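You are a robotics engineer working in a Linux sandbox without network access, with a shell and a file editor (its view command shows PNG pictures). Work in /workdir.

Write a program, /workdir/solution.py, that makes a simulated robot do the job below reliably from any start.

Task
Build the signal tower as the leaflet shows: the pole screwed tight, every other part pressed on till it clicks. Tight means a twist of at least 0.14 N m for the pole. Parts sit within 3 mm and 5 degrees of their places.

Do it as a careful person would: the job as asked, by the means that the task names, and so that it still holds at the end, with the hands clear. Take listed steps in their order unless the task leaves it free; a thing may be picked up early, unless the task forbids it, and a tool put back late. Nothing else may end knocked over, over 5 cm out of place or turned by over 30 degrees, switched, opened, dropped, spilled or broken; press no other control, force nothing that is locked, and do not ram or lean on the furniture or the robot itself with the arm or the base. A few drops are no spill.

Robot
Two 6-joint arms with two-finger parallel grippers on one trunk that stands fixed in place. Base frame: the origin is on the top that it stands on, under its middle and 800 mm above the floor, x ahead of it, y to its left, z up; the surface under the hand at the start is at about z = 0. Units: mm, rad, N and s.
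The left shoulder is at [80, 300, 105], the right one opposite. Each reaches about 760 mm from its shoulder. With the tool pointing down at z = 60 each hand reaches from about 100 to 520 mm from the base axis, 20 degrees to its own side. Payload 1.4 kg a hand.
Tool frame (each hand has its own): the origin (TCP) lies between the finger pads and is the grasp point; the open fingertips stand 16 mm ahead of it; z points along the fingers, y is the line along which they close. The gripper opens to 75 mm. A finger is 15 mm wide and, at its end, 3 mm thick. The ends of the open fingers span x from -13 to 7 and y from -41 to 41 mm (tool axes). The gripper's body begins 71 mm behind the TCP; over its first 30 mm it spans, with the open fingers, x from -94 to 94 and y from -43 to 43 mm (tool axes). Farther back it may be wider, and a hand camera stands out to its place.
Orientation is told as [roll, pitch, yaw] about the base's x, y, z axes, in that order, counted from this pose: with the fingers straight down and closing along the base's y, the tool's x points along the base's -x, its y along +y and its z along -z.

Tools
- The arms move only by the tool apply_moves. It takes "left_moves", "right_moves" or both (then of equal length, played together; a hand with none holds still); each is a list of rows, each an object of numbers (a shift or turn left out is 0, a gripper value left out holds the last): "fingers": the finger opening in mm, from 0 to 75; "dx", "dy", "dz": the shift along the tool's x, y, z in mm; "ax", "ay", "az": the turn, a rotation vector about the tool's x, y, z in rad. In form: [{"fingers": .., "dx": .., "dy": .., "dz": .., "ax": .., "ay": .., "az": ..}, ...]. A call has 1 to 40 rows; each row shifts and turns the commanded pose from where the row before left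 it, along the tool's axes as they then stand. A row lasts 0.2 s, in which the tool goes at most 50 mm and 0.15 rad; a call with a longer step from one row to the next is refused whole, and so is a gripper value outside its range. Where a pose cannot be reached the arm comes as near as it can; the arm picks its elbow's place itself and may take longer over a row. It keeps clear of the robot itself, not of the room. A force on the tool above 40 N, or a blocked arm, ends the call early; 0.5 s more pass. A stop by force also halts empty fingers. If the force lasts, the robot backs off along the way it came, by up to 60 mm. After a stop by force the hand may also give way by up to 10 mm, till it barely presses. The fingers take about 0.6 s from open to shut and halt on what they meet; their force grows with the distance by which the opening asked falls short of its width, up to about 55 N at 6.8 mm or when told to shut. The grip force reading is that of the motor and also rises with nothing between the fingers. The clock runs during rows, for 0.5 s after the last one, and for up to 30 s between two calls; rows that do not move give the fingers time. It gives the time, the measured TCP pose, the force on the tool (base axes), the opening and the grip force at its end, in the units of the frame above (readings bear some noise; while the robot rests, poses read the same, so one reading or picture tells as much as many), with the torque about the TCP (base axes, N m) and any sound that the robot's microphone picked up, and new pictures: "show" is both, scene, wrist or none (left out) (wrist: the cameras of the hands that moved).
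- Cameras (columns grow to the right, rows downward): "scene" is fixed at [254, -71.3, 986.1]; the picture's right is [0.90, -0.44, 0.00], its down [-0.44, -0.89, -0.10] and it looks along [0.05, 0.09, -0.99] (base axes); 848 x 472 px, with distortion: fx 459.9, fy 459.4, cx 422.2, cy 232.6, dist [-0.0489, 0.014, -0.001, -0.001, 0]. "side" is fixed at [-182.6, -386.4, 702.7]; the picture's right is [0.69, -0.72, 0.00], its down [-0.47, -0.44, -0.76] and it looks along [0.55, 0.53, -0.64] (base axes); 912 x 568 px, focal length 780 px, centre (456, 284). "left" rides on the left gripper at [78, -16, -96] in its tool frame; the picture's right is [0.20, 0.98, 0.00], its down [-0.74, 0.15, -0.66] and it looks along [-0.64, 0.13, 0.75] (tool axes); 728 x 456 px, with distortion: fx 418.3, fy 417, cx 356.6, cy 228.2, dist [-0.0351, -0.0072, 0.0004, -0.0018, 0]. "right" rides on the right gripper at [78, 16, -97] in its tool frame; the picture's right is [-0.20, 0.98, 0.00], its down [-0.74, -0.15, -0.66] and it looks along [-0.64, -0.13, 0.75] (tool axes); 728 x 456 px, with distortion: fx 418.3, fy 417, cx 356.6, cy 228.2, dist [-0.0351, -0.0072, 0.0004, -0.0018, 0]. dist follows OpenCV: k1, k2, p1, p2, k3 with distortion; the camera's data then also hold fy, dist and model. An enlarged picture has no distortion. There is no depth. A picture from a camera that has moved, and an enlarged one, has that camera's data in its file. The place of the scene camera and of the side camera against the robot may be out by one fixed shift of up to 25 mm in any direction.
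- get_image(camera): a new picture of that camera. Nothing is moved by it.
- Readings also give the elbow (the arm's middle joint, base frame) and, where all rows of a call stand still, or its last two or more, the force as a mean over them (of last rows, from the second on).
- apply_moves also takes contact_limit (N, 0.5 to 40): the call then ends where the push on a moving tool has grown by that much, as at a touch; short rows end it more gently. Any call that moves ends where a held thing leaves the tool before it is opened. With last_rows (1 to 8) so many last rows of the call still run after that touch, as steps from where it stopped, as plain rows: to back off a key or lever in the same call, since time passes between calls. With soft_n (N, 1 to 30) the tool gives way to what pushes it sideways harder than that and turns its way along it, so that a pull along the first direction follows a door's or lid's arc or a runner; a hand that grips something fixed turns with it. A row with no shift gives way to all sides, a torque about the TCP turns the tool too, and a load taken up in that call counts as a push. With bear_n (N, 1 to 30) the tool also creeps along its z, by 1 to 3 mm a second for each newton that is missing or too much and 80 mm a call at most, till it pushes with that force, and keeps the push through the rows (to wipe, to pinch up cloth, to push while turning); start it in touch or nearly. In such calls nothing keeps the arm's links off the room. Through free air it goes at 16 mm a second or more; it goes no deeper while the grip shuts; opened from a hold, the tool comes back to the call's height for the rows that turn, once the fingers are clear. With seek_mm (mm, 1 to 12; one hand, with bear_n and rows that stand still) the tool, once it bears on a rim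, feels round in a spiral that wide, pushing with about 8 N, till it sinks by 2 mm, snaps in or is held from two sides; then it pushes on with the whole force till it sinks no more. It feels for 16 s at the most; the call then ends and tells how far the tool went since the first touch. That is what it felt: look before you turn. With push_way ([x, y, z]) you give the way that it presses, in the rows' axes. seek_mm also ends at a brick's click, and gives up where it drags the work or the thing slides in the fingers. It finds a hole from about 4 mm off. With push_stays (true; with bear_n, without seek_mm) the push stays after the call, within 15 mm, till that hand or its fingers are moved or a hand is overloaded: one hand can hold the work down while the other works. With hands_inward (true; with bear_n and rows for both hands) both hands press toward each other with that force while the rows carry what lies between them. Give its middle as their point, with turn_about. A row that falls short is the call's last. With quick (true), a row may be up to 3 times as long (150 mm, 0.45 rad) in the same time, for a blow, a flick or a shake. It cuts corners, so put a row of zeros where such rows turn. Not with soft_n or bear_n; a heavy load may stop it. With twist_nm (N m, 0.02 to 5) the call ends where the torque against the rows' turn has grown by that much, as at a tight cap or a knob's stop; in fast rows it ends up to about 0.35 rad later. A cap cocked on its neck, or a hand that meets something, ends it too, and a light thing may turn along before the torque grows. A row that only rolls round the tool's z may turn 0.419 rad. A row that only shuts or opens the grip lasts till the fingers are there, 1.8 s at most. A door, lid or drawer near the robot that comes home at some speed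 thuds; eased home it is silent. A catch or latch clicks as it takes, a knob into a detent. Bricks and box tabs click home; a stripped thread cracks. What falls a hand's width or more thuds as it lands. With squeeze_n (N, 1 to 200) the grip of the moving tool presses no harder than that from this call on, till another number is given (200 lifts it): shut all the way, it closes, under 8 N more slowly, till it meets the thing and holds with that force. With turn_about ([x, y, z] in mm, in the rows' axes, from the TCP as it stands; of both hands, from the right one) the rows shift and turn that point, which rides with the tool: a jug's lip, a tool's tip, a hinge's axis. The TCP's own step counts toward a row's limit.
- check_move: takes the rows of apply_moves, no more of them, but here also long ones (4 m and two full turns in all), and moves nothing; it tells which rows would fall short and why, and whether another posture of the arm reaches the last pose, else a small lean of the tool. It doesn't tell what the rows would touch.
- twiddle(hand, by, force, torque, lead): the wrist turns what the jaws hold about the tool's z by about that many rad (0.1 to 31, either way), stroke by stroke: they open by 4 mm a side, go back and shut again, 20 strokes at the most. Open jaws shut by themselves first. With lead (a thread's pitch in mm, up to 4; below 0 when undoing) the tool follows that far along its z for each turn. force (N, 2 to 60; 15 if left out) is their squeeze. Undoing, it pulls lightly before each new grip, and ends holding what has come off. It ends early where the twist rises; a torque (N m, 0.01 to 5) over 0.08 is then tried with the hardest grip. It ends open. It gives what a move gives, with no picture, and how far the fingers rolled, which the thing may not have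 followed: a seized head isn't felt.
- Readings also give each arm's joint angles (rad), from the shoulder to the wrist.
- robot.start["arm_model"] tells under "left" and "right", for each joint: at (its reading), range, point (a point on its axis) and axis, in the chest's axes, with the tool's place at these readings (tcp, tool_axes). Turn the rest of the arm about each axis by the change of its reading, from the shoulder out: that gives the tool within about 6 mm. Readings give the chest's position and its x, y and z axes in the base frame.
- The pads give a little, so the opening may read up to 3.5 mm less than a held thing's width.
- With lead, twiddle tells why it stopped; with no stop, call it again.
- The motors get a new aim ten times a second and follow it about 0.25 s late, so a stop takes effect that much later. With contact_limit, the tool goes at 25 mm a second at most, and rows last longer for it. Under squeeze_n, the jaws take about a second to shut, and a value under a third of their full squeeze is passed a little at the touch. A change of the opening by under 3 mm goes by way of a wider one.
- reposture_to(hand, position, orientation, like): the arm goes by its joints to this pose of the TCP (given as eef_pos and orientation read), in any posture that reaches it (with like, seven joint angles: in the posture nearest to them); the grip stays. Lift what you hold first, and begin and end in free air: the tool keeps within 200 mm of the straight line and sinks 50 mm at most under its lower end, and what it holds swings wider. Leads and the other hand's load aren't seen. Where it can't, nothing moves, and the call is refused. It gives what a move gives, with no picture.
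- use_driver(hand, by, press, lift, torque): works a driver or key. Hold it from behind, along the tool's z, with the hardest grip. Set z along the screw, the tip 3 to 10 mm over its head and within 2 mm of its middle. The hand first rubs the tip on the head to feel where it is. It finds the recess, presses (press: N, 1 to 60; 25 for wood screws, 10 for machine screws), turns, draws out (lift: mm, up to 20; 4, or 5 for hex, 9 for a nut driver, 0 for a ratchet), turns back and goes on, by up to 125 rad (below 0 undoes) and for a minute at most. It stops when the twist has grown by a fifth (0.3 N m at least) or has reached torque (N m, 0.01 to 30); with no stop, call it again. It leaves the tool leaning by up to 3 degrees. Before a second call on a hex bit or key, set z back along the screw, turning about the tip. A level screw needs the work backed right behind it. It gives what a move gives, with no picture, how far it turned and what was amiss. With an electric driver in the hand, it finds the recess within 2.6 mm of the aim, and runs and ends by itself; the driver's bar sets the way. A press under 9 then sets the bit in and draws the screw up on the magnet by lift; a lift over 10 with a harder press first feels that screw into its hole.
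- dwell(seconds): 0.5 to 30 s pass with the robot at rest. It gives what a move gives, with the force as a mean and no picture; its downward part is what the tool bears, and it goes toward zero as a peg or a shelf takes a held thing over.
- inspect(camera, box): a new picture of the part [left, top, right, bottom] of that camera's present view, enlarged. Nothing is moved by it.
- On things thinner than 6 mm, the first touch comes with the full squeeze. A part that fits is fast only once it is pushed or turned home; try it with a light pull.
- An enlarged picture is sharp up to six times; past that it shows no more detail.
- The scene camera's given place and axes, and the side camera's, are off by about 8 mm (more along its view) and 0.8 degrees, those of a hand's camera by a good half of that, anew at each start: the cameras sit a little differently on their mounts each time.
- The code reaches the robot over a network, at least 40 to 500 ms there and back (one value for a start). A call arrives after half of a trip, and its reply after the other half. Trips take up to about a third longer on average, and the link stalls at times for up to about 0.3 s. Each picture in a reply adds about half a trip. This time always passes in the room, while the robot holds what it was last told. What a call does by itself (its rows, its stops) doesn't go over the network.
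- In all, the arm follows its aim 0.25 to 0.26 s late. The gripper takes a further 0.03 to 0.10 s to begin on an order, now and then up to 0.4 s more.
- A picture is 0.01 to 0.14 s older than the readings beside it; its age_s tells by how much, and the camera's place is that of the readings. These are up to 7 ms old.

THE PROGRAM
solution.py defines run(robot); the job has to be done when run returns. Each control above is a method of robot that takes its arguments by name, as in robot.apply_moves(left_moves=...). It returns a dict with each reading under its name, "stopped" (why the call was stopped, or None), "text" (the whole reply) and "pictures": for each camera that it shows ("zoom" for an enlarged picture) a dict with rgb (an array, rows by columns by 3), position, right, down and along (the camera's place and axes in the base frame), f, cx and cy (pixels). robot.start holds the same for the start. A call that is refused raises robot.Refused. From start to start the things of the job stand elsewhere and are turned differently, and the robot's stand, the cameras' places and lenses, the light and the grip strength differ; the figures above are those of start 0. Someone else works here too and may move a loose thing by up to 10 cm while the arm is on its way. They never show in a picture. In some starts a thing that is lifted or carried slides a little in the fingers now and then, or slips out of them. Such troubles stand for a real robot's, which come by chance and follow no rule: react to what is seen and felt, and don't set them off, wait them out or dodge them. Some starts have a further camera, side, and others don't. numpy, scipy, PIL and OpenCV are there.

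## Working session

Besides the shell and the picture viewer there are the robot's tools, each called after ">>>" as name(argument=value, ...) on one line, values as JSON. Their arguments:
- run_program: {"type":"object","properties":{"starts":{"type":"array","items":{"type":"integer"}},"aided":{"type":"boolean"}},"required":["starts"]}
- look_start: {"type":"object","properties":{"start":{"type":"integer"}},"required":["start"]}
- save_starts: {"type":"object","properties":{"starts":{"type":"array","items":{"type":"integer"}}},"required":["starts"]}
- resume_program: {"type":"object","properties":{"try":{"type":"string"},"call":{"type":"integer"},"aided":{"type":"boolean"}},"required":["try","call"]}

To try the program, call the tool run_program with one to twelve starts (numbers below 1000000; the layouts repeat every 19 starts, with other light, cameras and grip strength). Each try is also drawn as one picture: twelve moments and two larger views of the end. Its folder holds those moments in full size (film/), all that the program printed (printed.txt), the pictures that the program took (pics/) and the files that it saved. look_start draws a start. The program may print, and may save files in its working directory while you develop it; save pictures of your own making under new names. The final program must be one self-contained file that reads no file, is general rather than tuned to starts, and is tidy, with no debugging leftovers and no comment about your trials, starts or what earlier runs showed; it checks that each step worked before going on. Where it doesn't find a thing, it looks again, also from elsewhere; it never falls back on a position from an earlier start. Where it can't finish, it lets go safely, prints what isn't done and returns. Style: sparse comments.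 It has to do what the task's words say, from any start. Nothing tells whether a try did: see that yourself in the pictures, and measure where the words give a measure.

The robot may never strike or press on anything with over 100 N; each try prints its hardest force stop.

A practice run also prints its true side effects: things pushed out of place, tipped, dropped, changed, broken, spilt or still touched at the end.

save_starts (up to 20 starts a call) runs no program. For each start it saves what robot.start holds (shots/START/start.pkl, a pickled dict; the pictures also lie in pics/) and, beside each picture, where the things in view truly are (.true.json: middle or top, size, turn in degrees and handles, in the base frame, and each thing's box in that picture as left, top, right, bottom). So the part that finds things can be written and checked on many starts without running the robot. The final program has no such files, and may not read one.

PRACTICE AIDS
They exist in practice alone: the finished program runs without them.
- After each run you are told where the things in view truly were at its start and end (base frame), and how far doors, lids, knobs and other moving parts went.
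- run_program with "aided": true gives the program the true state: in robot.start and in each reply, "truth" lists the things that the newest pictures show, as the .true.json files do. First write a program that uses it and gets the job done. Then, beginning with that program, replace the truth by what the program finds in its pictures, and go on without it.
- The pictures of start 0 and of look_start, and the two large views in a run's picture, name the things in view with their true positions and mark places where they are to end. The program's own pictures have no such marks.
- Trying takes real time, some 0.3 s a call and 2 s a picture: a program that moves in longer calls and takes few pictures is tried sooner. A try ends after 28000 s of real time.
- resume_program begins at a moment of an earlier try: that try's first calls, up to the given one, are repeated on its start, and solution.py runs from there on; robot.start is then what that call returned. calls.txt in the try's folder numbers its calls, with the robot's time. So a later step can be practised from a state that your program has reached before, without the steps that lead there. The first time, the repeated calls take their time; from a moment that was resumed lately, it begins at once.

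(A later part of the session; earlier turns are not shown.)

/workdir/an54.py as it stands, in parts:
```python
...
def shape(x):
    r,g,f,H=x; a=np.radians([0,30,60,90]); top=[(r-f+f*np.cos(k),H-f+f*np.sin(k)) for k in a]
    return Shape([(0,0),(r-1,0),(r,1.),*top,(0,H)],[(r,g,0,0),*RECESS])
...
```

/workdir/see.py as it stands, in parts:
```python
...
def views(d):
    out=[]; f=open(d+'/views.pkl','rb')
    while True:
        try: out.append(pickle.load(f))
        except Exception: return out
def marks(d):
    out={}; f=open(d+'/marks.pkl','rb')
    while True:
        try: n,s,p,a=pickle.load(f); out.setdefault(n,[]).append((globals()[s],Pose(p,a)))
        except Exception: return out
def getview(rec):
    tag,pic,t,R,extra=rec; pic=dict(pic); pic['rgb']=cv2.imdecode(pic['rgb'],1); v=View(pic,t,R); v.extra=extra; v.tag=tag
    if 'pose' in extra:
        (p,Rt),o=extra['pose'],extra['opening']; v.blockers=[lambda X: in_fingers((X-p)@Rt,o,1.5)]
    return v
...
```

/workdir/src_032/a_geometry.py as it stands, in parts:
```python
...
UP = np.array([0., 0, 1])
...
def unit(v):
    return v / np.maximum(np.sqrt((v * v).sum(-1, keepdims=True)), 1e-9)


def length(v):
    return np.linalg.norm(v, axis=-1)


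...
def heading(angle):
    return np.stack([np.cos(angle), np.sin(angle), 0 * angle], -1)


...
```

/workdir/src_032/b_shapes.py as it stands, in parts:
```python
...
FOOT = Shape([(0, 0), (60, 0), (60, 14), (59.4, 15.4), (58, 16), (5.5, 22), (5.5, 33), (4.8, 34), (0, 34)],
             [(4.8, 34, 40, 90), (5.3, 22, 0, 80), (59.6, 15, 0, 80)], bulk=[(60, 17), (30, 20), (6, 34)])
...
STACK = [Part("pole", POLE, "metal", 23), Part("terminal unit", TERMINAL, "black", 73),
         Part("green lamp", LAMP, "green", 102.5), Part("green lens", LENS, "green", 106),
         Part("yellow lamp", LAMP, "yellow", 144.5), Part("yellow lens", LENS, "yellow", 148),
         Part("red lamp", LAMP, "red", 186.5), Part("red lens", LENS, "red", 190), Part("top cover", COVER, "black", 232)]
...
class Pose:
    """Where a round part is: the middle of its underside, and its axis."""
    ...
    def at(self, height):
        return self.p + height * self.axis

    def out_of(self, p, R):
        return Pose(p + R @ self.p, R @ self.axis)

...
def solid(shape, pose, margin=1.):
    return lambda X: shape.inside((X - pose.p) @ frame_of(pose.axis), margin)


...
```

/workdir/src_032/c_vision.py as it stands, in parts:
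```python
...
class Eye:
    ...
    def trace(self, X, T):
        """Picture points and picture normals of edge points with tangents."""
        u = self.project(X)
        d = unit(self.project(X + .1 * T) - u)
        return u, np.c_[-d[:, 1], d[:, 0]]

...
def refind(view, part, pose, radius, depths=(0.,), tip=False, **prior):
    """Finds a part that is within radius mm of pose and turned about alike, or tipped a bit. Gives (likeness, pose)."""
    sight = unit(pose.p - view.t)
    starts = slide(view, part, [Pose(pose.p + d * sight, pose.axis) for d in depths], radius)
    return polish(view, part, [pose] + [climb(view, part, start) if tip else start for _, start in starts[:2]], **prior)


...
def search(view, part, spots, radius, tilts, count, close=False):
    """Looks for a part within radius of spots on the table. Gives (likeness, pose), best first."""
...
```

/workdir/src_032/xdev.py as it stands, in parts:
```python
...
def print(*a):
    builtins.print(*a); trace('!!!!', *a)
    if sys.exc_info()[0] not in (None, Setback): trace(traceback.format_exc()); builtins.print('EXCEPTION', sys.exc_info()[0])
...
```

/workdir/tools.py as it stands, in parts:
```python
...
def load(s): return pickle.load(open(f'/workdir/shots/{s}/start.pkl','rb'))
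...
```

>>> run_program(starts=[104,101,109,110,111,112,113], aided=true)

```text
start 104: the program ran to its end; ended at 1358 s after 640 calls; force stops 0; side effects: none; picture: runs/033_start104/film.png
truly, at the start (base frame, mm): tower foot middle [273.0, 16.0, 17.0], turned -138.0 degrees; pole middle [171.0, 171.0, 13.0], turned -94.0 degrees; terminal unit middle [373.0, 166.0, 31.0], turned 57.0 degrees; green plug-in lamp middle [545.0, 256.0, 8.0], turned 70.0 degrees; green lens middle [477.0, -229.0, 36.0], turned -17.0 degrees; yellow plug-in lamp middle [453.0, 318.0, 9.0], turned -171.0 degrees; yellow lens middle [186.0, -122.0, 25.0], turned -124.0 degrees; red plug-in lamp middle [276.0, 135.0, 16.0], turned -113.0 degrees; red lens middle [456.0, -89.0, 30.0], turned -153.0 degrees; top cover middle [267.0, 253.0, 22.0], turned -80.0 degrees; clear spacer middle [390.0, -345.0, 16.0], turned -90.0 degrees; power lead middle [355.0, -300.0, 10.0]; clear spacer middle [390.0, -345.0, 9.0], turned -90.0 degrees; two-stud link middle [465.0, -340.0, 8.0], turned -34.0 degrees; resistor module middle [363.0, -373.0, 10.0], turned 0.0 degrees; lamp board middle [365.0, 212.0, 12.0], turned -94.0 degrees
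truly, at the end (base frame, mm): tower foot middle [273.0, 16.0, 17.0], turned -138.0 degrees; pole middle [273.0, 16.0, 54.0], turned -10.0 degrees; terminal unit middle [273.0, 16.0, 92.0], turned 22.0 degrees; green plug-in lamp middle [273.0, 16.0, 118.0], turned 97.0 degrees; green lens middle [273.0, 16.0, 130.0], turned 47.0 degrees; yellow plug-in lamp middle [273.0, 16.0, 160.0], turned 44.0 degrees; yellow lens middle [273.0, 16.0, 172.0], turned -143.0 degrees; red plug-in lamp middle [273.0, 16.0, 203.0], turned -111.0 degrees; red lens middle [273.0, 16.0, 214.0], turned -125.0 degrees; top cover middle [273.0, 16.0, 241.0], turned -97.0 degrees; fan switch module middle [251.0, 540.0, 16.0], turned -90.0 degrees; battery block middle [279.0, 582.0, 16.0], turned -90.0 degrees; speed knob middle [251.0, 484.0, 25.0], turned to 0.0 degrees (shut 0.0, open 180.0); fuse module middle [222.0, -429.0, 9.0], turned -90.0 degrees; speed control module middle [251.0, 484.0, 10.0], turned -90.0 degrees; buzzer module middle [278.0, -457.0, 9.0], turned -180.0 degrees
truly, parts that move: speed knob turns from 0 (shut) to 180 (open) degrees: -0 at the start, -0 to -0 on the way, 0 at the end; fan switch slides from 0 (shut) to 6 (open) mm: 0 at the start, 0 to 0 on the way, 0 at the end; fan turns from 0 (shut) to 360 (open) degrees: -0 at the start, -0 to -0 on the way, -0 at the end; slide switch slides from 0 (shut) to 6 (open) mm: 0 at the start, 0 to 0 on the way, 0 at the end
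putting on the pole: it is no longer there
putting on the yellow lens: stopped in row 4 (right hand): the arm was blocked; the commanded pose is now the measured one
The tower is built.

start 101: the program ran to its end; ended at 1026 s after 541 calls; force stops 0; side effects: none; picture: runs/033_start101/film.png
truly, at the start (base frame, mm): tower foot middle [236.0, -18.0, 17.0], turned -108.0 degrees; pole middle [403.0, 172.0, 43.0], turned 118.0 degrees; terminal unit middle [278.0, 161.0, 31.0], turned 77.0 degrees; green plug-in lamp middle [257.0, 317.0, 10.0], turned -179.0 degrees; green lens middle [425.0, -93.0, 24.0], turned -168.0 degrees; yellow plug-in lamp middle [286.0, 226.0, 28.0], turned -78.0 degrees; yellow lens middle [402.0, 49.0, 24.0], turned -148.0 degrees; red plug-in lamp middle [183.0, 146.0, 16.0], turned 107.0 degrees; red lens middle [297.0, -190.0, 36.0], turned -92.0 degrees; top cover middle [193.0, 195.0, 21.0], turned -90.0 degrees; two-stud link middle [415.0, -340.0, 8.0], turned -34.0 degrees; two-stud link middle [442.0, -321.0, 7.0], turned 10.0 degrees; clear spacer middle [340.0, -345.0, 16.0], turned -90.0 degrees; power lead middle [305.0, -300.0, 10.0]; two-stud link middle [433.0, -385.0, 8.0], turned 178.0 degrees; white diode module middle [340.0, -401.0, 25.0], turned -90.0 degrees
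truly, at the end (base frame, mm): tower foot middle [236.0, -18.0, 17.0], turned -108.0 degrees; pole middle [236.0, -18.0, 54.0], turned 77.0 degrees; terminal unit middle [236.0, -18.0, 92.0], turned 47.0 degrees; green plug-in lamp middle [236.0, -18.0, 118.0], turned -39.0 degrees; green lens middle [236.0, -18.0, 130.0], turned -146.0 degrees; yellow plug-in lamp middle [236.0, -18.0, 160.0], turned -124.0 degrees; yellow lens middle [236.0, -18.0, 172.0], turned -173.0 degrees; red plug-in lamp middle [236.0, -18.0, 203.0], turned 98.0 degrees; red lens middle [236.0, -18.0, 214.0], turned -120.0 degrees; top cover middle [236.0, -18.0, 241.0], turned -118.0 degrees; fan switch module middle [201.0, 540.0, 16.0], turned -90.0 degrees; battery block middle [229.0, 582.0, 16.0], turned -90.0 degrees; speed knob middle [201.0, 484.0, 25.0], turned to 0.0 degrees (shut 0.0, open 180.0); fuse module middle [172.0, -429.0, 9.0], turned -90.0 degrees; buzzer module middle [228.0, -457.0, 9.0], turned -180.0 degrees; speed control module middle [201.0, 484.0, 10.0], turned -90.0 degrees
truly, parts that move: speed knob turns from 0 (shut) to 180 (open) degrees: 0 at the start, 0 to 0 on the way, 0 at the end; fan switch slides from 0 (shut) to 6 (open) mm: 0 at the start, 0 to 0 on the way, 0 at the end; slide switch slides from 0 (shut) to 6 (open) mm: 0 at the start, 0 to 0 on the way, 0 at the end; fan turns from 0 (shut) to 360 (open) degrees: -0 at the start, -0 to -0 on the way, -0 at the end
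The tower is built.

start 109: the program ran to its end; ended at 990 s after 556 calls; force stops 0; side effects: none; picture: runs/033_start109/film.png
truly, at the start (base frame, mm): tower foot middle [275.0, 13.0, 17.0], turned -90.0 degrees; pole middle [350.0, 284.0, 43.0], turned 92.0 degrees; terminal unit middle [324.0, 179.0, 31.0], turned -18.0 degrees; green plug-in lamp middle [421.0, 132.0, 16.0], turned -15.0 degrees; green lens middle [305.0, -129.0, 36.0], turned -147.0 degrees; yellow plug-in lamp middle [249.0, 276.0, 28.0], turned -121.0 degrees; yellow lens middle [161.0, -63.0, 24.0], turned 157.0 degrees; red plug-in lamp middle [335.0, 243.0, 28.0], turned -138.0 degrees; red lens middle [384.0, -9.0, 24.0], turned 108.0 degrees; top cover middle [206.0, 172.0, 21.0], turned 73.0 degrees; two-stud link middle [415.0, -340.0, 8.0], turned -34.0 degrees; two-stud link middle [442.0, -321.0, 7.0], turned 10.0 degrees; clear spacer middle [340.0, -345.0, 16.0], turned -90.0 degrees; clear spacer middle [340.0, -345.0, 9.0], turned -90.0 degrees; power lead middle [305.0, -300.0, 10.0]; two-stud link middle [433.0, -385.0, 8.0], turned 178.0 degrees
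truly, at the end (base frame, mm): tower foot middle [275.0, 13.0, 17.0], turned -90.0 degrees; pole middle [275.0, 13.0, 54.0], turned 30.0 degrees; terminal unit middle [275.0, 13.0, 92.0], turned -47.0 degrees; green plug-in lamp middle [275.0, 13.0, 118.0], turned -8.0 degrees; green lens middle [275.0, 13.0, 130.0], turned -129.0 degrees; yellow plug-in lamp middle [275.0, 13.0, 160.0], turned -116.0 degrees; yellow lens middle [275.0, 13.0, 172.0], turned -179.0 degrees; red plug-in lamp middle [275.0, 13.0, 203.0], turned -173.0 degrees; red lens middle [275.0, 13.0, 214.0], turned 110.0 degrees; top cover middle [275.0, 13.0, 241.0], turned 54.0 degrees; fan switch middle [201.0, 543.0, 24.0], slid to 0.0 (shut 0.0, open 6.0); fan switch module middle [201.0, 540.0, 16.0], turned -90.0 degrees; battery block middle [229.0, 582.0, 16.0], turned -90.0 degrees; speed knob middle [201.0, 484.0, 25.0], turned to -0.0 degrees (shut 0.0, open 180.0); speed control module middle [201.0, 484.0, 10.0], turned -90.0 degrees; three-stud link middle [257.0, 540.0, 16.0], turned -90.0 degrees
truly, parts that move: fan switch slides from 0 (shut) to 6 (open) mm: 0 at the start, 0 to 0 on the way, 0 at the end; speed knob turns from 0 (shut) to 180 (open) degrees: -0 at the start, -0 to -0 on the way, -0 at the end; slide switch slides from 0 (shut) to 6 (open) mm: 0 at the start, 0 to 0 on the way, 0 at the end; fan turns from 0 (shut) to 360 (open) degrees: -0 at the start, -0 to -0 on the way, -0 at the end
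The tower is built.

start 110: the program ran to its end; ended at 1116 s after 607 calls; force stops 0; side effects: none; picture: runs/033_start110/film.png
truly, at the start (base frame, mm): tower foot middle [383.0, 10.0, 17.0], turned -79.0 degrees; pole middle [303.0, 303.0, 13.0], turned -178.0 degrees; terminal unit middle [353.0, 148.0, 31.0], turned 16.0 degrees; green plug-in lamp middle [402.0, 216.0, 28.0], turned 146.0 degrees; green lens middle [361.0, -222.0, 36.0], turned 43.0 degrees; yellow plug-in lamp middle [497.0, 142.0, 28.0], turned -101.0 degrees; yellow lens middle [375.0, -128.0, 36.0], turned 8.0 degrees; red plug-in lamp middle [220.0, 239.0, 28.0], turned -27.0 degrees; red lens middle [229.0, 48.0, 24.0], turned -95.0 degrees; top cover middle [243.0, 157.0, 21.0], turned -16.0 degrees; clear spacer middle [390.0, -345.0, 16.0], turned -90.0 degrees; power lead middle [355.0, -300.0, 10.0]; clear spacer middle [390.0, -345.0, 9.0], turned -90.0 degrees; two-stud link middle [465.0, -340.0, 8.0], turned -34.0 degrees; resistor module middle [363.0, -373.0, 10.0], turned 0.0 degrees; white diode module middle [390.0, -401.0, 25.0], turned -90.0 degrees
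truly, at the end (base frame, mm): tower foot middle [383.0, 10.0, 17.0], turned -79.0 degrees; pole middle [383.0, 10.0, 54.0], turned 166.0 degrees; terminal unit middle [383.0, 10.0, 92.0], turned -2.0 degrees; green plug-in lamp middle [383.0, 10.0, 118.0], turned 119.0 degrees; green lens middle [383.0, 10.0, 130.0], turned 48.0 degrees; yellow plug-in lamp middle [383.0, 10.0, 160.0], turned -117.0 degrees; yellow lens middle [383.0, 10.0, 172.0], turned 19.0 degrees; red plug-in lamp middle [383.0, 10.0, 203.0], turned -49.0 degrees; red lens middle [383.0, 10.0, 214.0], turned -110.0 degrees; top cover middle [383.0, 10.0, 241.0], turned -27.0 degrees; fan switch module middle [251.0, 540.0, 16.0], turned -90.0 degrees; fuse module middle [222.0, -429.0, 9.0], turned -90.0 degrees; battery block middle [279.0, 582.0, 16.0], turned -90.0 degrees; speed knob middle [251.0, 484.0, 25.0], turned to 0.0 degrees (shut 0.0, open 180.0); buzzer module middle [278.0, -457.0, 9.0], turned -180.0 degrees; speed control module middle [251.0, 484.0, 10.0], turned -90.0 degrees
truly, parts that move: speed knob turns from 0 (shut) to 180 (open) degrees: -0 at the start, -0 to -0 on the way, 0 at the end; slide switch slides from 0 (shut) to 6 (open) mm: 0 at the start, 0 to 0 on the way, 0 at the end; fan switch slides from 0 (shut) to 6 (open) mm: 0 at the start, 0 to 0 on the way, 0 at the end; fan turns from 0 (shut) to 360 (open) degrees: -0 at the start, -0 to -0 on the way, 0 at the end
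The tower is built.

start 111: the program ran to its end; ended at 1321 s after 603 calls; force stops 0; side effects: none; picture: runs/033_start111/film.png
truly, at the start (base frame, mm): tower foot middle [227.0, 39.0, 17.0], turned -151.0 degrees; pole middle [139.0, 283.0, 12.0], turned -91.0 degrees; terminal unit middle [274.0, 297.0, 31.0], turned 160.0 degrees; green plug-in lamp middle [391.0, 351.0, 16.0], turned -99.0 degrees; green lens middle [307.0, -93.0, 36.0], turned 101.0 degrees; yellow plug-in lamp middle [423.0, 291.0, 28.0], turned 36.0 degrees; yellow lens middle [146.0, -220.0, 25.0], turned 126.0 degrees; red plug-in lamp middle [353.0, 225.0, 28.0], turned 175.0 degrees; red lens middle [451.0, -24.0, 25.0], turned -176.0 degrees; top cover middle [210.0, 224.0, 21.0], turned -89.0 degrees; two-stud link middle [415.0, -290.0, 8.0], turned -34.0 degrees; clear spacer middle [340.0, -295.0, 16.0], turned -90.0 degrees; two-stud link middle [442.0, -271.0, 7.0], turned 10.0 degrees; two-stud link middle [433.0, -335.0, 8.0], turned 178.0 degrees; white diode module middle [340.0, -351.0, 25.0], turned -90.0 degrees; lamp board middle [311.0, 254.0, 12.0], turned -89.0 degrees
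truly, at the end (base frame, mm): tower foot middle [227.0, 39.0, 17.0], turned -151.0 degrees; pole middle [227.0, 39.0, 54.0], turned -32.0 degrees; terminal unit middle [227.0, 39.0, 92.0], turned 107.0 degrees; green plug-in lamp middle [227.0, 39.0, 118.0], turned -155.0 degrees; green lens middle [227.0, 39.0, 130.0], turned 117.0 degrees; yellow plug-in lamp middle [227.0, 39.0, 160.0], turned -17.0 degrees; yellow lens middle [227.0, 39.0, 172.0], turned 108.0 degrees; red plug-in lamp middle [227.0, 39.0, 203.0], turned 140.0 degrees; red lens middle [227.0, 39.0, 214.0], turned 163.0 degrees; top cover middle [227.0, 39.0, 241.0], turned -82.0 degrees; fan switch module middle [201.0, 590.0, 16.0], turned -90.0 degrees; speed knob middle [201.0, 534.0, 25.0], turned to -0.0 degrees (shut 0.0, open 180.0); battery block middle [229.0, 632.0, 16.0], turned -90.0 degrees; speed control module middle [201.0, 534.0, 10.0], turned -90.0 degrees; three-stud link middle [257.0, 590.0, 16.0], turned -90.0 degrees; three-stud link middle [229.0, 506.0, 16.0], turned 0.0 degrees
truly, parts that move: fan turns from 0 (shut) to 360 (open) degrees: -0 at the start, -0 to -0 on the way, -0 at the end; speed knob turns from 0 (shut) to 180 (open) degrees: -0 at the start, -0 to -0 on the way, -0 at the end; fan switch slides from 0 (shut) to 6 (open) mm: 0 at the start, 0 to 0 on the way, 0 at the end; slide switch slides from 0 (shut) to 6 (open) mm: 0 at the start, 0 to 0 on the way, 0 at the end
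The tower is built.

start 112: the program ran to its end; ended at 1120 s after 680 calls; force stops 0; side effects: none; picture: runs/033_start112/film.png
truly, at the start (base frame, mm): tower foot middle [290.0, 28.0, 17.0], turned 14.0 degrees; pole middle [320.0, 262.0, 43.0], turned -66.0 degrees; terminal unit middle [238.0, 286.0, 28.0], turned -67.0 degrees; green plug-in lamp middle [186.0, 168.0, 28.0], turned -144.0 degrees; green lens middle [335.0, -124.0, 36.0], turned -43.0 degrees; yellow plug-in lamp middle [402.0, 222.0, 28.0], turned -87.0 degrees; yellow lens middle [163.0, -36.0, 24.0], turned 151.0 degrees; red plug-in lamp middle [468.0, 170.0, 8.0], turned 93.0 degrees; red lens middle [418.0, -84.0, 24.0], turned -157.0 degrees; top cover middle [307.0, 197.0, 21.0], turned -171.0 degrees; two-stud link middle [415.0, -340.0, 8.0], turned -34.0 degrees; two-stud link middle [442.0, -321.0, 7.0], turned 10.0 degrees; clear spacer middle [340.0, -345.0, 16.0], turned -90.0 degrees; power lead middle [305.0, -300.0, 10.0]; two-stud link middle [433.0, -385.0, 8.0], turned 178.0 degrees; white diode module middle [340.0, -401.0, 25.0], turned -90.0 degrees
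truly, at the end (base frame, mm): tower foot middle [372.0, 9.0, 17.0], turned 24.0 degrees; pole middle [372.0, 9.0, 54.0], turned -100.0 degrees; terminal unit middle [372.0, 9.0, 92.0], turned 180.0 degrees; green plug-in lamp middle [372.0, 9.0, 118.0], turned -171.0 degrees; green lens middle [372.0, 9.0, 130.0], turned -27.0 degrees; yellow plug-in lamp middle [372.0, 9.0, 160.0], turned -119.0 degrees; yellow lens middle [372.0, 9.0, 172.0], turned 124.0 degrees; red plug-in lamp middle [372.0, 9.0, 203.0], turned -37.0 degrees; red lens middle [372.0, 9.0, 214.0], turned -143.0 degrees; top cover middle [372.0, 9.0, 241.0], turned 150.0 degrees; fan switch module middle [201.0, 540.0, 16.0], turned -90.0 degrees; battery block middle [229.0, 582.0, 16.0], turned -90.0 degrees; speed knob middle [201.0, 484.0, 25.0], turned to -0.0 degrees (shut 0.0, open 180.0); speed control module middle [201.0, 484.0, 10.0], turned -90.0 degrees; three-stud link middle [257.0, 540.0, 16.0], turned -90.0 degrees; three-stud link middle [229.0, 456.0, 16.0], turned 0.0 degrees
truly, parts that move: fan turns from 0 (shut) to 360 (open) degrees: -0 at the start, -0 to -0 on the way, -0 at the end; speed knob turns from 0 (shut) to 180 (open) degrees: -0 at the start, -0 to -0 on the way, -0 at the end; fan switch slides from 0 (shut) to 6 (open) mm: 0 at the start, 0 to 0 on the way, 0 at the end
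finding the foot: the foot is not where it was
The tower is built.

start 113: the program ran to its end; ended at 1101 s after 590 calls; force stops 0; side effects: none; picture: runs/033_start113/film.png
truly, at the start (base frame, mm): tower foot middle [254.0, 109.0, 17.0], turned -100.0 degrees; pole middle [398.0, 388.0, 31.0], turned -104.0 degrees; terminal unit middle [380.0, 252.0, 31.0], turned 43.0 degrees; green plug-in lamp middle [142.0, 218.0, 9.0], turned 153.0 degrees; green lens middle [212.0, -16.0, 30.0], turned -53.0 degrees; yellow plug-in lamp middle [392.0, 344.0, 28.0], turned 130.0 degrees; yellow lens middle [356.0, -149.0, 36.0], turned -130.0 degrees; red plug-in lamp middle [500.0, 328.0, 16.0], turned 109.0 degrees; red lens middle [447.0, -35.0, 36.0], turned -36.0 degrees; top cover middle [275.0, 335.0, 22.0], turned 77.0 degrees; white diode module middle [390.0, -301.0, 25.0], turned -90.0 degrees; two-stud link middle [390.0, -343.0, 16.0], turned -90.0 degrees; clear spacer middle [390.0, -245.0, 16.0], turned -90.0 degrees; resistor module middle [363.0, -273.0, 10.0], turned 0.0 degrees; lamp board middle [347.0, 307.0, 12.0], turned -94.0 degrees; clear spacer middle [390.0, -245.0, 9.0], turned -90.0 degrees
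truly, at the end (base frame, mm): tower foot middle [254.0, 109.0, 17.0], turned -100.0 degrees; pole middle [254.0, 109.0, 54.0], turned 160.0 degrees; terminal unit middle [254.0, 109.0, 92.0], turned 1.0 degrees; green plug-in lamp middle [254.0, 109.0, 118.0], turned 4.0 degrees; green lens middle [254.0, 109.0, 130.0], turned -23.0 degrees; yellow plug-in lamp middle [254.0, 109.0, 160.0], turned 84.0 degrees; yellow lens middle [254.0, 109.0, 172.0], turned -113.0 degrees; red plug-in lamp middle [254.0, 109.0, 203.0], turned 38.0 degrees; red lens middle [254.0, 109.0, 214.0], turned -45.0 degrees; top cover middle [254.0, 109.0, 241.0], turned 74.0 degrees; speed knob middle [251.0, 584.0, 25.0], turned to -0.0 degrees (shut 0.0, open 180.0); fan switch module middle [251.0, 640.0, 16.0], turned -90.0 degrees; speed control module middle [251.0, 584.0, 10.0], turned -90.0 degrees; three-stud link middle [279.0, 556.0, 16.0], turned 0.0 degrees; battery block middle [279.0, 682.0, 16.0], turned -90.0 degrees; reed switch module middle [251.0, 472.0, 16.0], turned -90.0 degrees
truly, parts that move: speed knob turns from 0 (shut) to 180 (open) degrees: -0 at the start, -0 to -0 on the way, -0 at the end; fan switch slides from 0 (shut) to 6 (open) mm: 0 at the start, 0 to 0 on the way, 0 at the end; fan turns from 0 (shut) to 360 (open) degrees: -0 at the start, -0 to -0 on the way, -0 at the end; slide switch slides from 0 (shut) to 6 (open) mm: 0 at the start, 0 to 0 on the way, 0 at the end
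The tower is built.
```

```bash
cd /workdir
n=$(grep -n "arm was blocked" runs/033_start104/trace.txt | head -1 | cut -d: -f1); sed -n "$((n-22)),$((n+14))p" runs/033_start104/trace.txt | sed -E 's/ +/ /g; s/\[ /[/g; s/ \]/]/g' | cut -c1-330; echo; grep -c "leant" runs/033*/trace.txt
```

```text
 #480 1039s r sight_tower<mount [227.3 0.5 199.2] lag [-9 -1 16 -35 12 -1] F [0.8, 0.1, 0.4] Mz -0.02 op 49.0 52.2 
 view 84 refind yellow lens 0.8s [0.1 -0.1 -0.1] turned 0.3 edges 0.64 like 0.58
 view 84 hold [0.1 -0.1 -0.] slant -80.7 -> -81.0 y -0.0 edges 0.64
 view 85 refind green lens 1.7s [2.9 -13.2 2.8] turned 0.3 edges 0.63 like 0.32
 #484 1046s r sight_tower<mount [274.5 18.9 221.6] lag [-2 2 13 -24 5 4] F [0.9, 0.3, 0.6] Mz -0.03 op 49.0 53.1 
 #486 1048s r mount<add [275. 4.1 210.9] lag [-10 -6 9 -21 9 3] F [0.8, 1.6, 0.1] Mz -0.04 op 49.0 53.2 
 #487 1049s r mount<add [276.8 4.8 209.6] lag [-7 4 -12 -16 7 -5] F [-0.8, 0.2, -1.1] Mz -0.02 op 49.0 52.2 
 #488 1050s r mount<add [277. 4.7 211.3] lag [-4 -13 -6 -11 4 2] F [-0.8, 1.0, -0.8] Mz -0.02 op 49.0 53.4 
 target [277.2 4.5 173.9] entry 6.0
 #489 1052s r feel_home<feel_home [277.3 4.6 180.3] lag [-1 2 11 -13 0 2] F [0.3, -0.8, 1.1] Mz 0.0 op 49.0 53.0 
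 #490 1054s r feel_home<feel_home [278.2 6.4 179.4] lag [-2 11 14 12 1 2] F [0.1, -0.1, 2.0] Mz -0.03 op 49.0 52.8 
 #491 1055s r feel_home<feel_home [278. 6.1 178.] lag [0 32 24 114 -7 -2] F [-0.7, 0.3, 5.2] Mz -0.03 op 49.0 52.9 
 #492 1057s r feel_home<feel_home [277.4 5.6 175.7] lag [0 47 46 188 -16 -5] F [-0.9, -0.5, 8.4] Mz -0.01 op 49.0 53.0 
 #493 1059s r feel_home<feel_home [276.8 6. 181.5] lag [7 -8 -20 10 -10 -5] F [0.1, 0.1, -1.5] Mz -0.02 op 49.0 53.1 
 #494 1060s r feel_home<feel_home [278.3 7.7 179.4] lag [3 17 12 6 -4 2] F [0.5, -0.9, 1.1] Mz 0.01 op 49.0 52.7 
 #495 1062s r feel_home<feel_home [277.7 7.8 177.9] lag [-2 31 26 110 -8 -4] F [-0.2, -0.7, 4.6] Mz -0.02 op 49.0 52.7 
 #496 1063s r feel_home<feel_home [277.1 8. 176.] lag [-1 44 52 183 -17 -8] F [-0.5, -1.2, 9.4] Mz -0.01 op 49.0 53.1 
 #497 1065s r feel_home<feel_home [277.6 7.6 171.] lag [1 51 74 258 -22 -11] F [-0.3, -0.5, 12.1] Mz 0.01 op 49.0 52.9 
 #498 1067s r feel_home<feel_home [276.4 1.4 183.6] lag [-5 -8 -11 2 10 -6] F [-0.1, 0.4, -0.4] Mz -0.03 op 49.0 52.5 
 #499 1068s r feel_home<feel_home [277.1 4. 179.3] lag [-7 12 17 3 12 0] F [-0.2, -0.3, 2.3] Mz 0.0 op 49.0 53.3 
 #500 1070s r feel_home<feel_home [276.8 4.1 177.8] lag [0 29 25 117 -11 -3] F [-1.5, -1.5, 5.7] Mz -0.01 op 49.0 52.4 
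 #501 1072s r feel_home<feel_home [276.3 3.7 175.6] lag [0 45 51 182 -17 -6] F [-0.7, -1.4, 9.5] Mz 0.03 op 49.0 53.3 
 #502 1074s r feel_home<feel_home [277.8 5. 180.] lag [0 0 0 0 0 0] F [0.3, 0.2, -0.7] Mz 0.01 op 49.0 52.7 stopped in row 4 (right hand): the arm was blocked; the commanded pose is now the measured one ['stops so far: 1', 'stopped in row 4 (right hand): the arm was blocked; the commanded pose is now the measured one']
 HOME yellow lens right calls 14 latched False off [0.6 -0.5 6.1] slant -81.0 q [40. -22. 146. -26. 34. 6.]
!!!! putting on the yellow lens: stopped in row 4 (right hand): the arm was blocked; the commanded pose is now the measured one
 #503 1075s r recover<persist [277.8 4.9 179.5] lag [-1 0 2 -6 2 0] F [-0.8, 0.2, 1.1] Mz -0.02 op 49.0 52.9 ['stops so far: 1']
 #505 1077s r back_off<recover [275.9 2.2 209.3] lag [3 -12 -15 -30 -1 0] F [0.2, -0.1, -0.9] Mz 0.03 op 49.0 52.6 ['stops so far: 1']
 #506 1079s r sight_tower<mount [226.1 -47. 175.2] lag [-9 -6 22 -69 15 1] F [-0.1, 0.7, -0.4] Mz -0.05 op 49.0 52.4 ['stops so far: 1']
 view 86 refind yellow lens 1.0s [-0.2 -0.1 0.2] turned 0.3 edges 0.64 like 0.54
 view 86 hold [-0.2 -0. 0.1] slant -81.0 -> -80.6 y -0.1 edges 0.64
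 view 87 refind green lens 0.6s [5.6 4.7 2.7] turned 0.2 edges 0.81 like 0.64
 #510 1085s r sight_tower<mount [277.7 4.5 223.7] lag [4 7 12 -22 -4 0] F [0.3, -0.5, 1.6] Mz 0.0 op 49.0 52.8 ['stops so far: 1']
 #512 1088s r mount<add [282.4 8.4 207.6] lag [3 6 3 -11 -2 6] F [0.6, 0.3, 0.4] Mz 0.02 op 49.0 53.1 ['stops so far: 1']
 #513 1089s r mount<add [283.3 8.1 211.] lag [1 -10 -17 -6 2 4] F [-0.1, 0.2, -1.6] Mz 0.0 op 49.0 52.8 ['stops so far: 1']
 target [283.1 9. 173.7] entry 6.0
 #514 1091s r feel_home<feel_home [282.9 9. 180.5] lag [5 3 15 -19 -3 2] F [-0.7, -0.3, 0.1] Mz 0.01 op 49.0 53.4 ['stops so far: 1']
 #515 1092s r feel_home<feel_home [283.9 10.1 178.8] lag [0 14 17 1 -4 -1] F [-0.7, 0.4, 2.4] Mz -0.02 op 49.0 53.3 ['stops so far: 1']

runs/033_start101/trace.txt:0
runs/033_start104/trace.txt:0
runs/033_start109/trace.txt:0
runs/033_start110/trace.txt:0
runs/033_start111/trace.txt:0
runs/033_start112/trace.txt:0
runs/033_start113/trace.txt:0
```

```bash
cd /workdir && export OMP_NUM_THREADS=1 OPENBLAS_NUM_THREADS=1 && n=$(grep -n "arm was blocked" runs/033_start104/trace.txt | head -1 | cut -d: -f1); sed -n "$((n+15)),$((n+26))p" runs/033_start104/trace.txt | sed -E 's/ +/ /g; s/\[ /[/g; s/ \]/]/g' | cut -c1-170; grep -A2 "calibrated" runs/033_start104/trace.txt; grep "target\|HOME" runs/033_start104/trace.txt | cut -c1-140; python see.py r33_104 84 85 86 87 -c 2
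```

```text
 #516 1094s r feel_home<feel_home [282.7 10.7 176.9] lag [-3 29 25 103 -12 1] F [-0.1, 0.7, 3.9] Mz -0.02 op 49.0 53.3 ['stops so far: 1']
 #517 1095s r feel_home<feel_home [282.8 11.4 171.6] lag [-3 34 50 170 -18 -5] F [1.5, 3.7, 8.0] Mz 0.01 op 49.0 53.3 ['heard: snap', 'stops so far: 1']
 HOME yellow lens right calls 4 latched True off [2.3 0.8 -2.1] slant -80.6 q [38. -17. 143. -23. 41. 8.]
 #518 1096s r mount<add [284.4 11.4 174.1] lag [4 -1 -1 16 -3 3] F [0.5, 1.8, -0.6] Mz 0.0 op 49.0 52.3 ['stops so far: 1']
 #519 1098s r let_go<mount [284.4 11.4 174.1] lag [4 -1 -1 16 -3 2] F [0.6, 0.3, 0.7] Mz -0.04 op 64.2 0.0 ['stops so far: 1']
 #521 1100s r back_off<let_go [274.6 -43. 182.6] lag [-3 -6 11 3 7 4] F [0.5, 1.4, 0.8] Mz -0.02 op 64.2 0.0 ['stops so far: 1']
 view 88 refind yellow lens 1.3s [0.8 0.2 1.] turned 0.5 edges 0.48 like 0.40
 #523 1107s r inspect<stands [276.9 -34.2 224.8] lag [-2 16 -19 -4 -3 0] F [-1.9, -1.0, -0.5] Mz -0.05 op 75.2 0.0 ['stops so far: 1']
 view 89 search yellow lens 4.4s [(0.92, 0), (0.92, 0), (0.74, 179), (0.74, 180), (0.41, 91)]
 view 89 refind yellow lens 1.4s [-2.4 -0.3 0.7] turned 0.5 edges 0.92 like 0.88
 inspect yellow lens (array([281.9, 14.5, 172.8]), 0, array([-2.5, -0.4, 0.8])) truth (array([273., 16., 172.]), 0)
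 #526 1124s r make_way<survey [66.5 -625.4 229.] lag [-8 -15 17 -12 -5 6] F [-0.1, 0.1, -0.4] Mz 0.0 op 75.2 0.2 ['stops so far: 1']
  calibrated 0.9s foot [278.6  16.8   0. ] truth (array([273.,  16.,  17.]), 0) n 14 worst 3.5
     left [ 0.1 -0.4 -0.1 -4.3  1.8 -2.2] [-3.5  0.3  5.3] [-0.8 -0.   0.1] 1.002
     right [-1.6  0.2 -0.3  0.   2.3  1.6] [ 0.6  3.1 -1.6] [-0.3 -0.1 -0.2] 1.003
  target [286.2  10.1  74.3] entry 5.7
  HOME pole right calls 3 latched False off [ 0.  -2.1 -0.8] slant 50.1 q [ 30.  28. 102.  56.  49. -82.]
  target [279.2  17.5  94.9] entry 12.0
  HOME terminal unit left calls 2 latched True off [-1.  -0.3  0.8] slant -20.0 q [-50.  11.  99.  50.  -0.  -0.]
  target [278.7  25.7 126.1] entry 8.5
  HOME green lamp left calls 3 latched True off [ 0.9 -0.7 -1. ] slant -80.0 q [-32. -15. 154. -35. -42. -10.]
  target [280.7  13.5 132.9] entry 5.0
  HOME green lens right calls 2 latched True off [-0.5 -0.6  1.7] slant -20.1 q [55. 15. 85. 60. -0.  0.]
  target [278.6  24.9 169.5] entry 9.5
  HOME yellow lamp left calls 3 latched True off [-0.5  0.2 -0.9] slant -90.0 q [-27. -15. 154. -49. -53.  -0.]
  target [277.2   4.5 173.9] entry 6.0
  HOME yellow lens right calls 14 latched False off [ 0.6 -0.5  6.1] slant -81.0 q [ 40. -22. 146. -26.  34.   6.]
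  target [283.1   9.  173.7] entry 6.0
  HOME yellow lens right calls 4 latched True off [ 2.3  0.8 -2.1] slant -80.6 q [ 38. -17. 143. -23.  41.   8.]
  target [281.8   8.8 215.4] entry 9.5
  HOME red lamp right calls 3 latched True off [0.1 0.5 0.6] slant -30.9 q [54.  7. 78. 64.  0.  1.]
  target [281.3   8.2 219.3] entry 6.0
  HOME red lens right calls 3 latched True off [ 0.4  0.1 -0.2] slant -40.5 q [54. -2. 91. 50.  1.  1.]
  target [282.4   7.6 251.8] entry 6.0
  HOME top cover right calls 3 latched True off [ 0.1  0.8 -0.1] slant -41.3 q [54. -0. 82. 57.  1.  1.]
```

View /workdir/v/see.png

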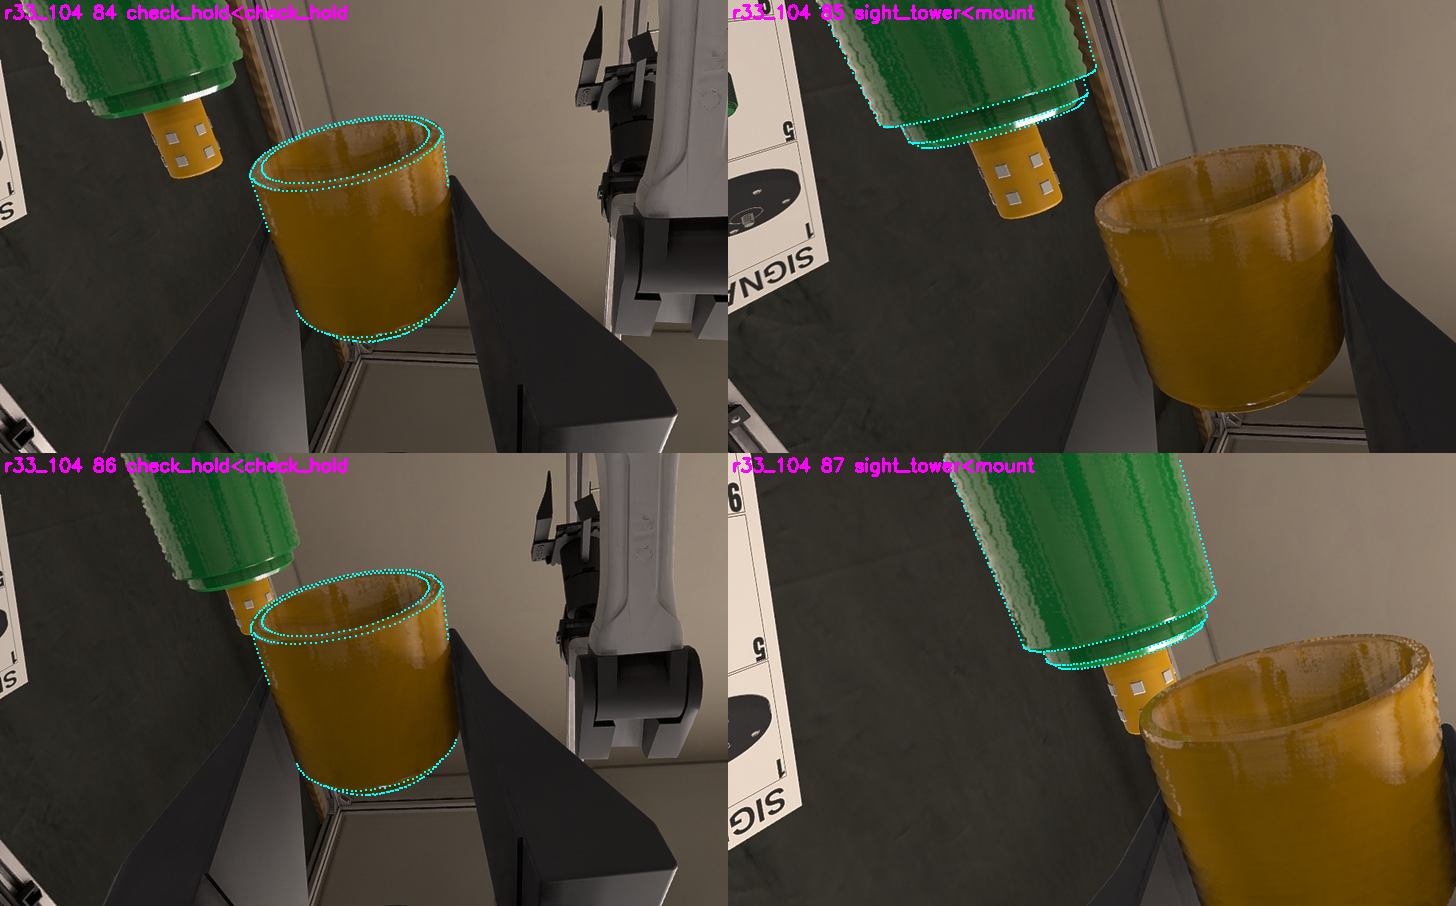

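```bash
cd /workdir && export OMP_NUM_THREADS=1 OPENBLAS_NUM_THREADS=1 && cat > an_sv.py <<'EOF'
from see import *
import re
out=[]
for d in sorted(glob.glob('runs/027_*')+glob.glob('runs/03[013]_*')):
    V=views(d); M=marks(d); t=open(d+'/trace.txt').read()
    for n,rec in enumerate(V):
        if rec[0].startswith('sight_tower') and n in M and M[n][0][0] is not FOOT and rec[4]['held']:
            m=re.search(r'view %d refind (.*?) \S+s \[(.*?)\] turned \S+ edges (\S+)'%n,t)
            if float(m.group(3))>.1: out.append((d,n,rec,m.group(1),M[n][0][1].p-np.array(m.group(2).split(),float),M[n][0][1].p,float(m.group(3))))
print(len(out)); pickle.dump(out,open('sightviews.pkl','wb'))
EOF
python an_sv.py; cat > an_sv2.py <<'EOF'
from see import *
import time
D=pickle.load(open('sightviews.pkl','rb')); D=sorted(D,key=lambda r:r[-1]); D=(D[:40]+D[40::6])[int(sys.argv[1])::2]
P={p.name:p for p in STACK}; res=[]
for d,n,rec,name,seat0,got,sc in D:
    rng=np.random.default_rng(n)
    v=getview(rec); e=rec[4]; anchor=P[name]; held=P[e['held'][0]]; foot=got*[1,1,0]
    bl=[(held.shape,Pose(*e['held'][1:]).out_of(*e['pose']))]+[(p.shape,Pose(foot+p.seat*UP,UP)) for p in STACK[STACK.index(anchor)+1:STACK.index(held)]]
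    v.blockers+=[solid(*b,2.) for b in bl]; row=[]; a=rng.uniform(0,6.28)
    for depths in ((0.,),(-14,-7,0,7,14)):
        for start in (seat0,foot+anchor.seat*UP+12*heading(a),foot+anchor.seat*UP-12*heading(a)):
            seat=Pose(start*[1,1,0]+anchor.seat*UP,UP)
            s,pose=refind(v,anchor,seat,20,depths,prior=seat,spread=(15,15,1.5),tilt_spread=.5); row.append((s,*pose.at(anchor.shape.height/2)))
    row=np.array(row); best=row[row[:,0].argmax()]; err=length(row[:,1:3]-best[1:3]); res.append(err)
    if err.max()>2: print(d[5:],n,name,sc,row[:,0].round(2),err.round(1),flush=True)
res=np.array(res); print(len(res),(res>2).sum(0))
EOF
(python an_sv2.py 0 > f0.txt 2>&1 &) ; time python an_sv2.py 1; sleep 20; cat f0.txt
```

```text
217
031_start48 81 terminal unit 0.37 [0.37 0.36 0.47 0.55 0.55 0.49] [15.2 11.7 27.4  0.   0.  25.8]
031_start47 66 terminal unit 0.53 [0.53 0.53 0.15 0.53 0.53 0.53] [ 0.1  0.  22.1  0.   0.   0.1]
030_start52 110 green lens 0.56 [0.56 0.55 0.55 0.56 0.45 0.55] [ 0.1  8.6  0.2  0.  10.7  0.2]
030_start49 80 green lens 0.6 [0.6  0.54 0.61 0.54 0.55 0.61] [ 1.9  8.4  0.   8.2 16.6  0.1]
031_start55 136 green lens 0.7 [0.7  0.67 0.7  0.7  0.56 0.7 ] [ 0.1  4.9  0.   0.1 19.2  0. ]
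027_start5 62 terminal unit 0.71 [0.71 0.71 0.78 0.71 0.71 0.78] [3.  3.1 0.  3.  3.1 0. ]
027_start10 55 terminal unit 0.72 [0.72 0.72 0.62 0.72 0.72 0.62] [0.1 0.  2.6 0.1 0.  2.5]
030_start54 161 green lens 0.75 [0.75 0.75 0.13 0.75 0.75 0.75] [ 0.  0. 13.  0.  0.  0.]
027_start16 86 terminal unit 0.76 [0.76 0.76 0.53 0.76 0.76 0.76] [0.  0.  9.6 0.  0.  0.1]
030_start52 91 terminal unit 0.77 [0.77 0.68 0.67 0.77 0.68 0.67] [0.  4.4 4.6 0.  4.4 4.6]
35 [2 6 6 2 5 3]
031_start48 79 terminal unit 0.37 [0.39 0.5  0.39 0.54 0.5  0.54] [11.5 26.1 12.2  0.  26.2  0. ]
031_start48 87 terminal unit 0.55 [0.55 0.54 0.55 0.55 0.55 0.43] [0.1 0.1 0.  0.1 0.1 7.8]
031_start47 110 green lens 0.6 [0.6  0.59 0.6  0.6  0.59 0.6 ] [0.2 3.6 0.  0.2 3.5 0.1]
033_start104 85 green lens 0.63 [0.79 0.79 0.42 0.79 0.79 0.52] [ 0.   0.  17.4  0.   0.  11.7]
033_start111 96 yellow lens 0.7 [0.71 0.71 0.66 0.71 0.71 0.66] [ 0.   0.4 12.3  0.   0.2 12.2]
030_start41 114 yellow lens 0.74 [0.76 0.74 0.68 0.76 0.76 0.67] [0.1 0.4 4.2 0.1 0.  4.3]
35 [1 2 4 0 2 4]
real	4m38.130s
user	4m32.613s
sys	0m0.378s
```

```bash
cd /workdir && export OMP_NUM_THREADS=1 OPENBLAS_NUM_THREADS=1 && cat > an_sv3.py <<'EOF'
from see import *
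D=pickle.load(open('sightviews.pkl','rb')); D=sorted([r for r in D if r[-1]>.45],key=lambda r:r[-1]); D=(D[:34]+D[34::15])[int(sys.argv[1])::2]
P={p.name:p for p in STACK}; res=[]
for d,n,rec,name,seat0,got,sc in D:
    rng=np.random.default_rng(n)
    v=getview(rec); e=rec[4]; anchor=P[name]; held=P[e['held'][0]]; foot=got*[1,1,0]; base=list(v.blockers); a=rng.uniform(0,6.28)
    def once(f):
        bl=[(held.shape,Pose(*e['held'][1:]).out_of(*e['pose']))]+[(p.shape,Pose(f+p.seat*UP,UP)) for p in STACK[STACK.index(anchor)+1:STACK.index(held)]]
        v.blockers=base+[solid(*b,2.) for b in bl]; seat=Pose(f+anchor.seat*UP,UP)
        s,pose=refind(v,anchor,seat,20,prior=seat,spread=(15,15,1.5),tilt_spread=.5); return (s,*pose.at(anchor.shape.height/2))
    rows=[[],[],[]]
    for start in (seat0*[1,1,0],foot+12*heading(a),foot-12*heading(a)):
        r1=once(start); r2=once(np.r_[r1[1:3],0]); h=unit((start-v.t)*[1,1,0])
        rows[0].append(r1); rows[1].append(max(r1,r2)); rows[2].append(max(r1,*[once(np.r_[r1[1:3],0]+k*h) for k in (-8,8)]))
    row=np.array(rows).reshape(-1,4); best=row[row[:,0].argmax()]; err=length(row[:,1:3]-best[1:3]); res.append(err)
    if err.max()>2: print(d[5:],n,name,sc,row[:,0].round(2),err.round(1),flush=True)
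res=np.array(res); print(len(res),(res>2).sum(0))
EOF
(python an_sv3.py 0 > f0.txt 2>&1 &) ; time python an_sv3.py 1; sleep 25; cat f0.txt
```

```text
031_start47 66 terminal unit 0.53 [0.53 0.53 0.15 0.53 0.53 0.15 0.54 0.54 0.53] [ 0.3  0.3 22.2  0.3  0.3 22.2  0.   0.   0.3]
030_start52 110 green lens 0.56 [0.56 0.49 0.53 0.56 0.5  0.53 0.56 0.54 0.55] [ 0.1 11.7  7.6  0.1 12.6  7.6  0.   9.3  0.5]
030_start49 80 green lens 0.6 [0.6  0.54 0.61 0.6  0.54 0.61 0.61 0.6  0.61] [2.1 8.6 0.3 2.1 8.6 0.3 0.3 2.1 0. ]
031_start47 118 green lens 0.64 [0.65 0.67 0.54 0.65 0.67 0.63 0.67 0.67 0.66] [0.3 0.  2.8 0.3 0.  0.5 0.1 0.  0.1]
031_start55 136 green lens 0.7 [0.7  0.68 0.69 0.7  0.68 0.7  0.7  0.7  0.7 ] [0.2 5.1 0.1 0.2 5.1 0.2 0.  0.2 0. ]
027_start5 62 terminal unit 0.71 [0.71 0.69 0.78 0.71 0.71 0.78 0.78 0.78 0.78] [3.  3.2 0.  3.  3.  0.  0.  0.  0. ]
027_start10 55 terminal unit 0.72 [0.72 0.72 0.62 0.72 0.72 0.72 0.72 0.72 0.72] [0.1 0.  2.5 0.1 0.  0.1 0.  0.  0. ]
030_start54 161 green lens 0.75 [0.75 0.75 0.13 0.75 0.75 0.75 0.75 0.75 0.75] [ 0.   0.1 13.   0.   0.1  0.1  0.   0.   0. ]
23 [2 4 5 2 4 2 0 2 0]
031_start47 110 green lens 0.6 [0.6  0.59 0.6  0.6  0.6  0.6  0.6  0.6  0.6 ] [0.2 3.6 0.  0.2 0.2 0.  0.1 0.1 0. ]
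033_start104 85 green lens 0.63 [0.63 0.79 0.41 0.63 0.79 0.43 0.79 0.79 0.43] [ 7.1  0.  17.3  7.1  0.  17.1  0.   0.  14.5]
027_start1 64 green lens 0.65 [0.65 0.65 0.65 0.65 0.65 0.65 0.67 0.67 0.67] [4.4 4.2 4.4 4.4 4.3 4.4 0.  0.  0.1]
033_start111 96 yellow lens 0.7 [0.7  0.7  0.65 0.71 0.71 0.71 0.72 0.71 0.71] [4.  4.3 8.6 3.9 4.  0.4 0.  3.9 3.9]
030_start41 114 yellow lens 0.74 [0.75 0.62 0.61 0.75 0.68 0.73 0.76 0.73 0.75] [0.  8.5 4.8 0.  4.2 1.2 0.  0.4 0.1]
031_start53 88 green lens 0.8 [0.8  0.8  0.55 0.8  0.8  0.8  0.8  0.8  0.81] [0.  0.  2.6 0.  0.  0.  0.  0.  0. ]
24 [3 4 5 3 3 2 0 1 2]
real	5m40.396s
user	5m35.093s
sys	0m0.683s
```

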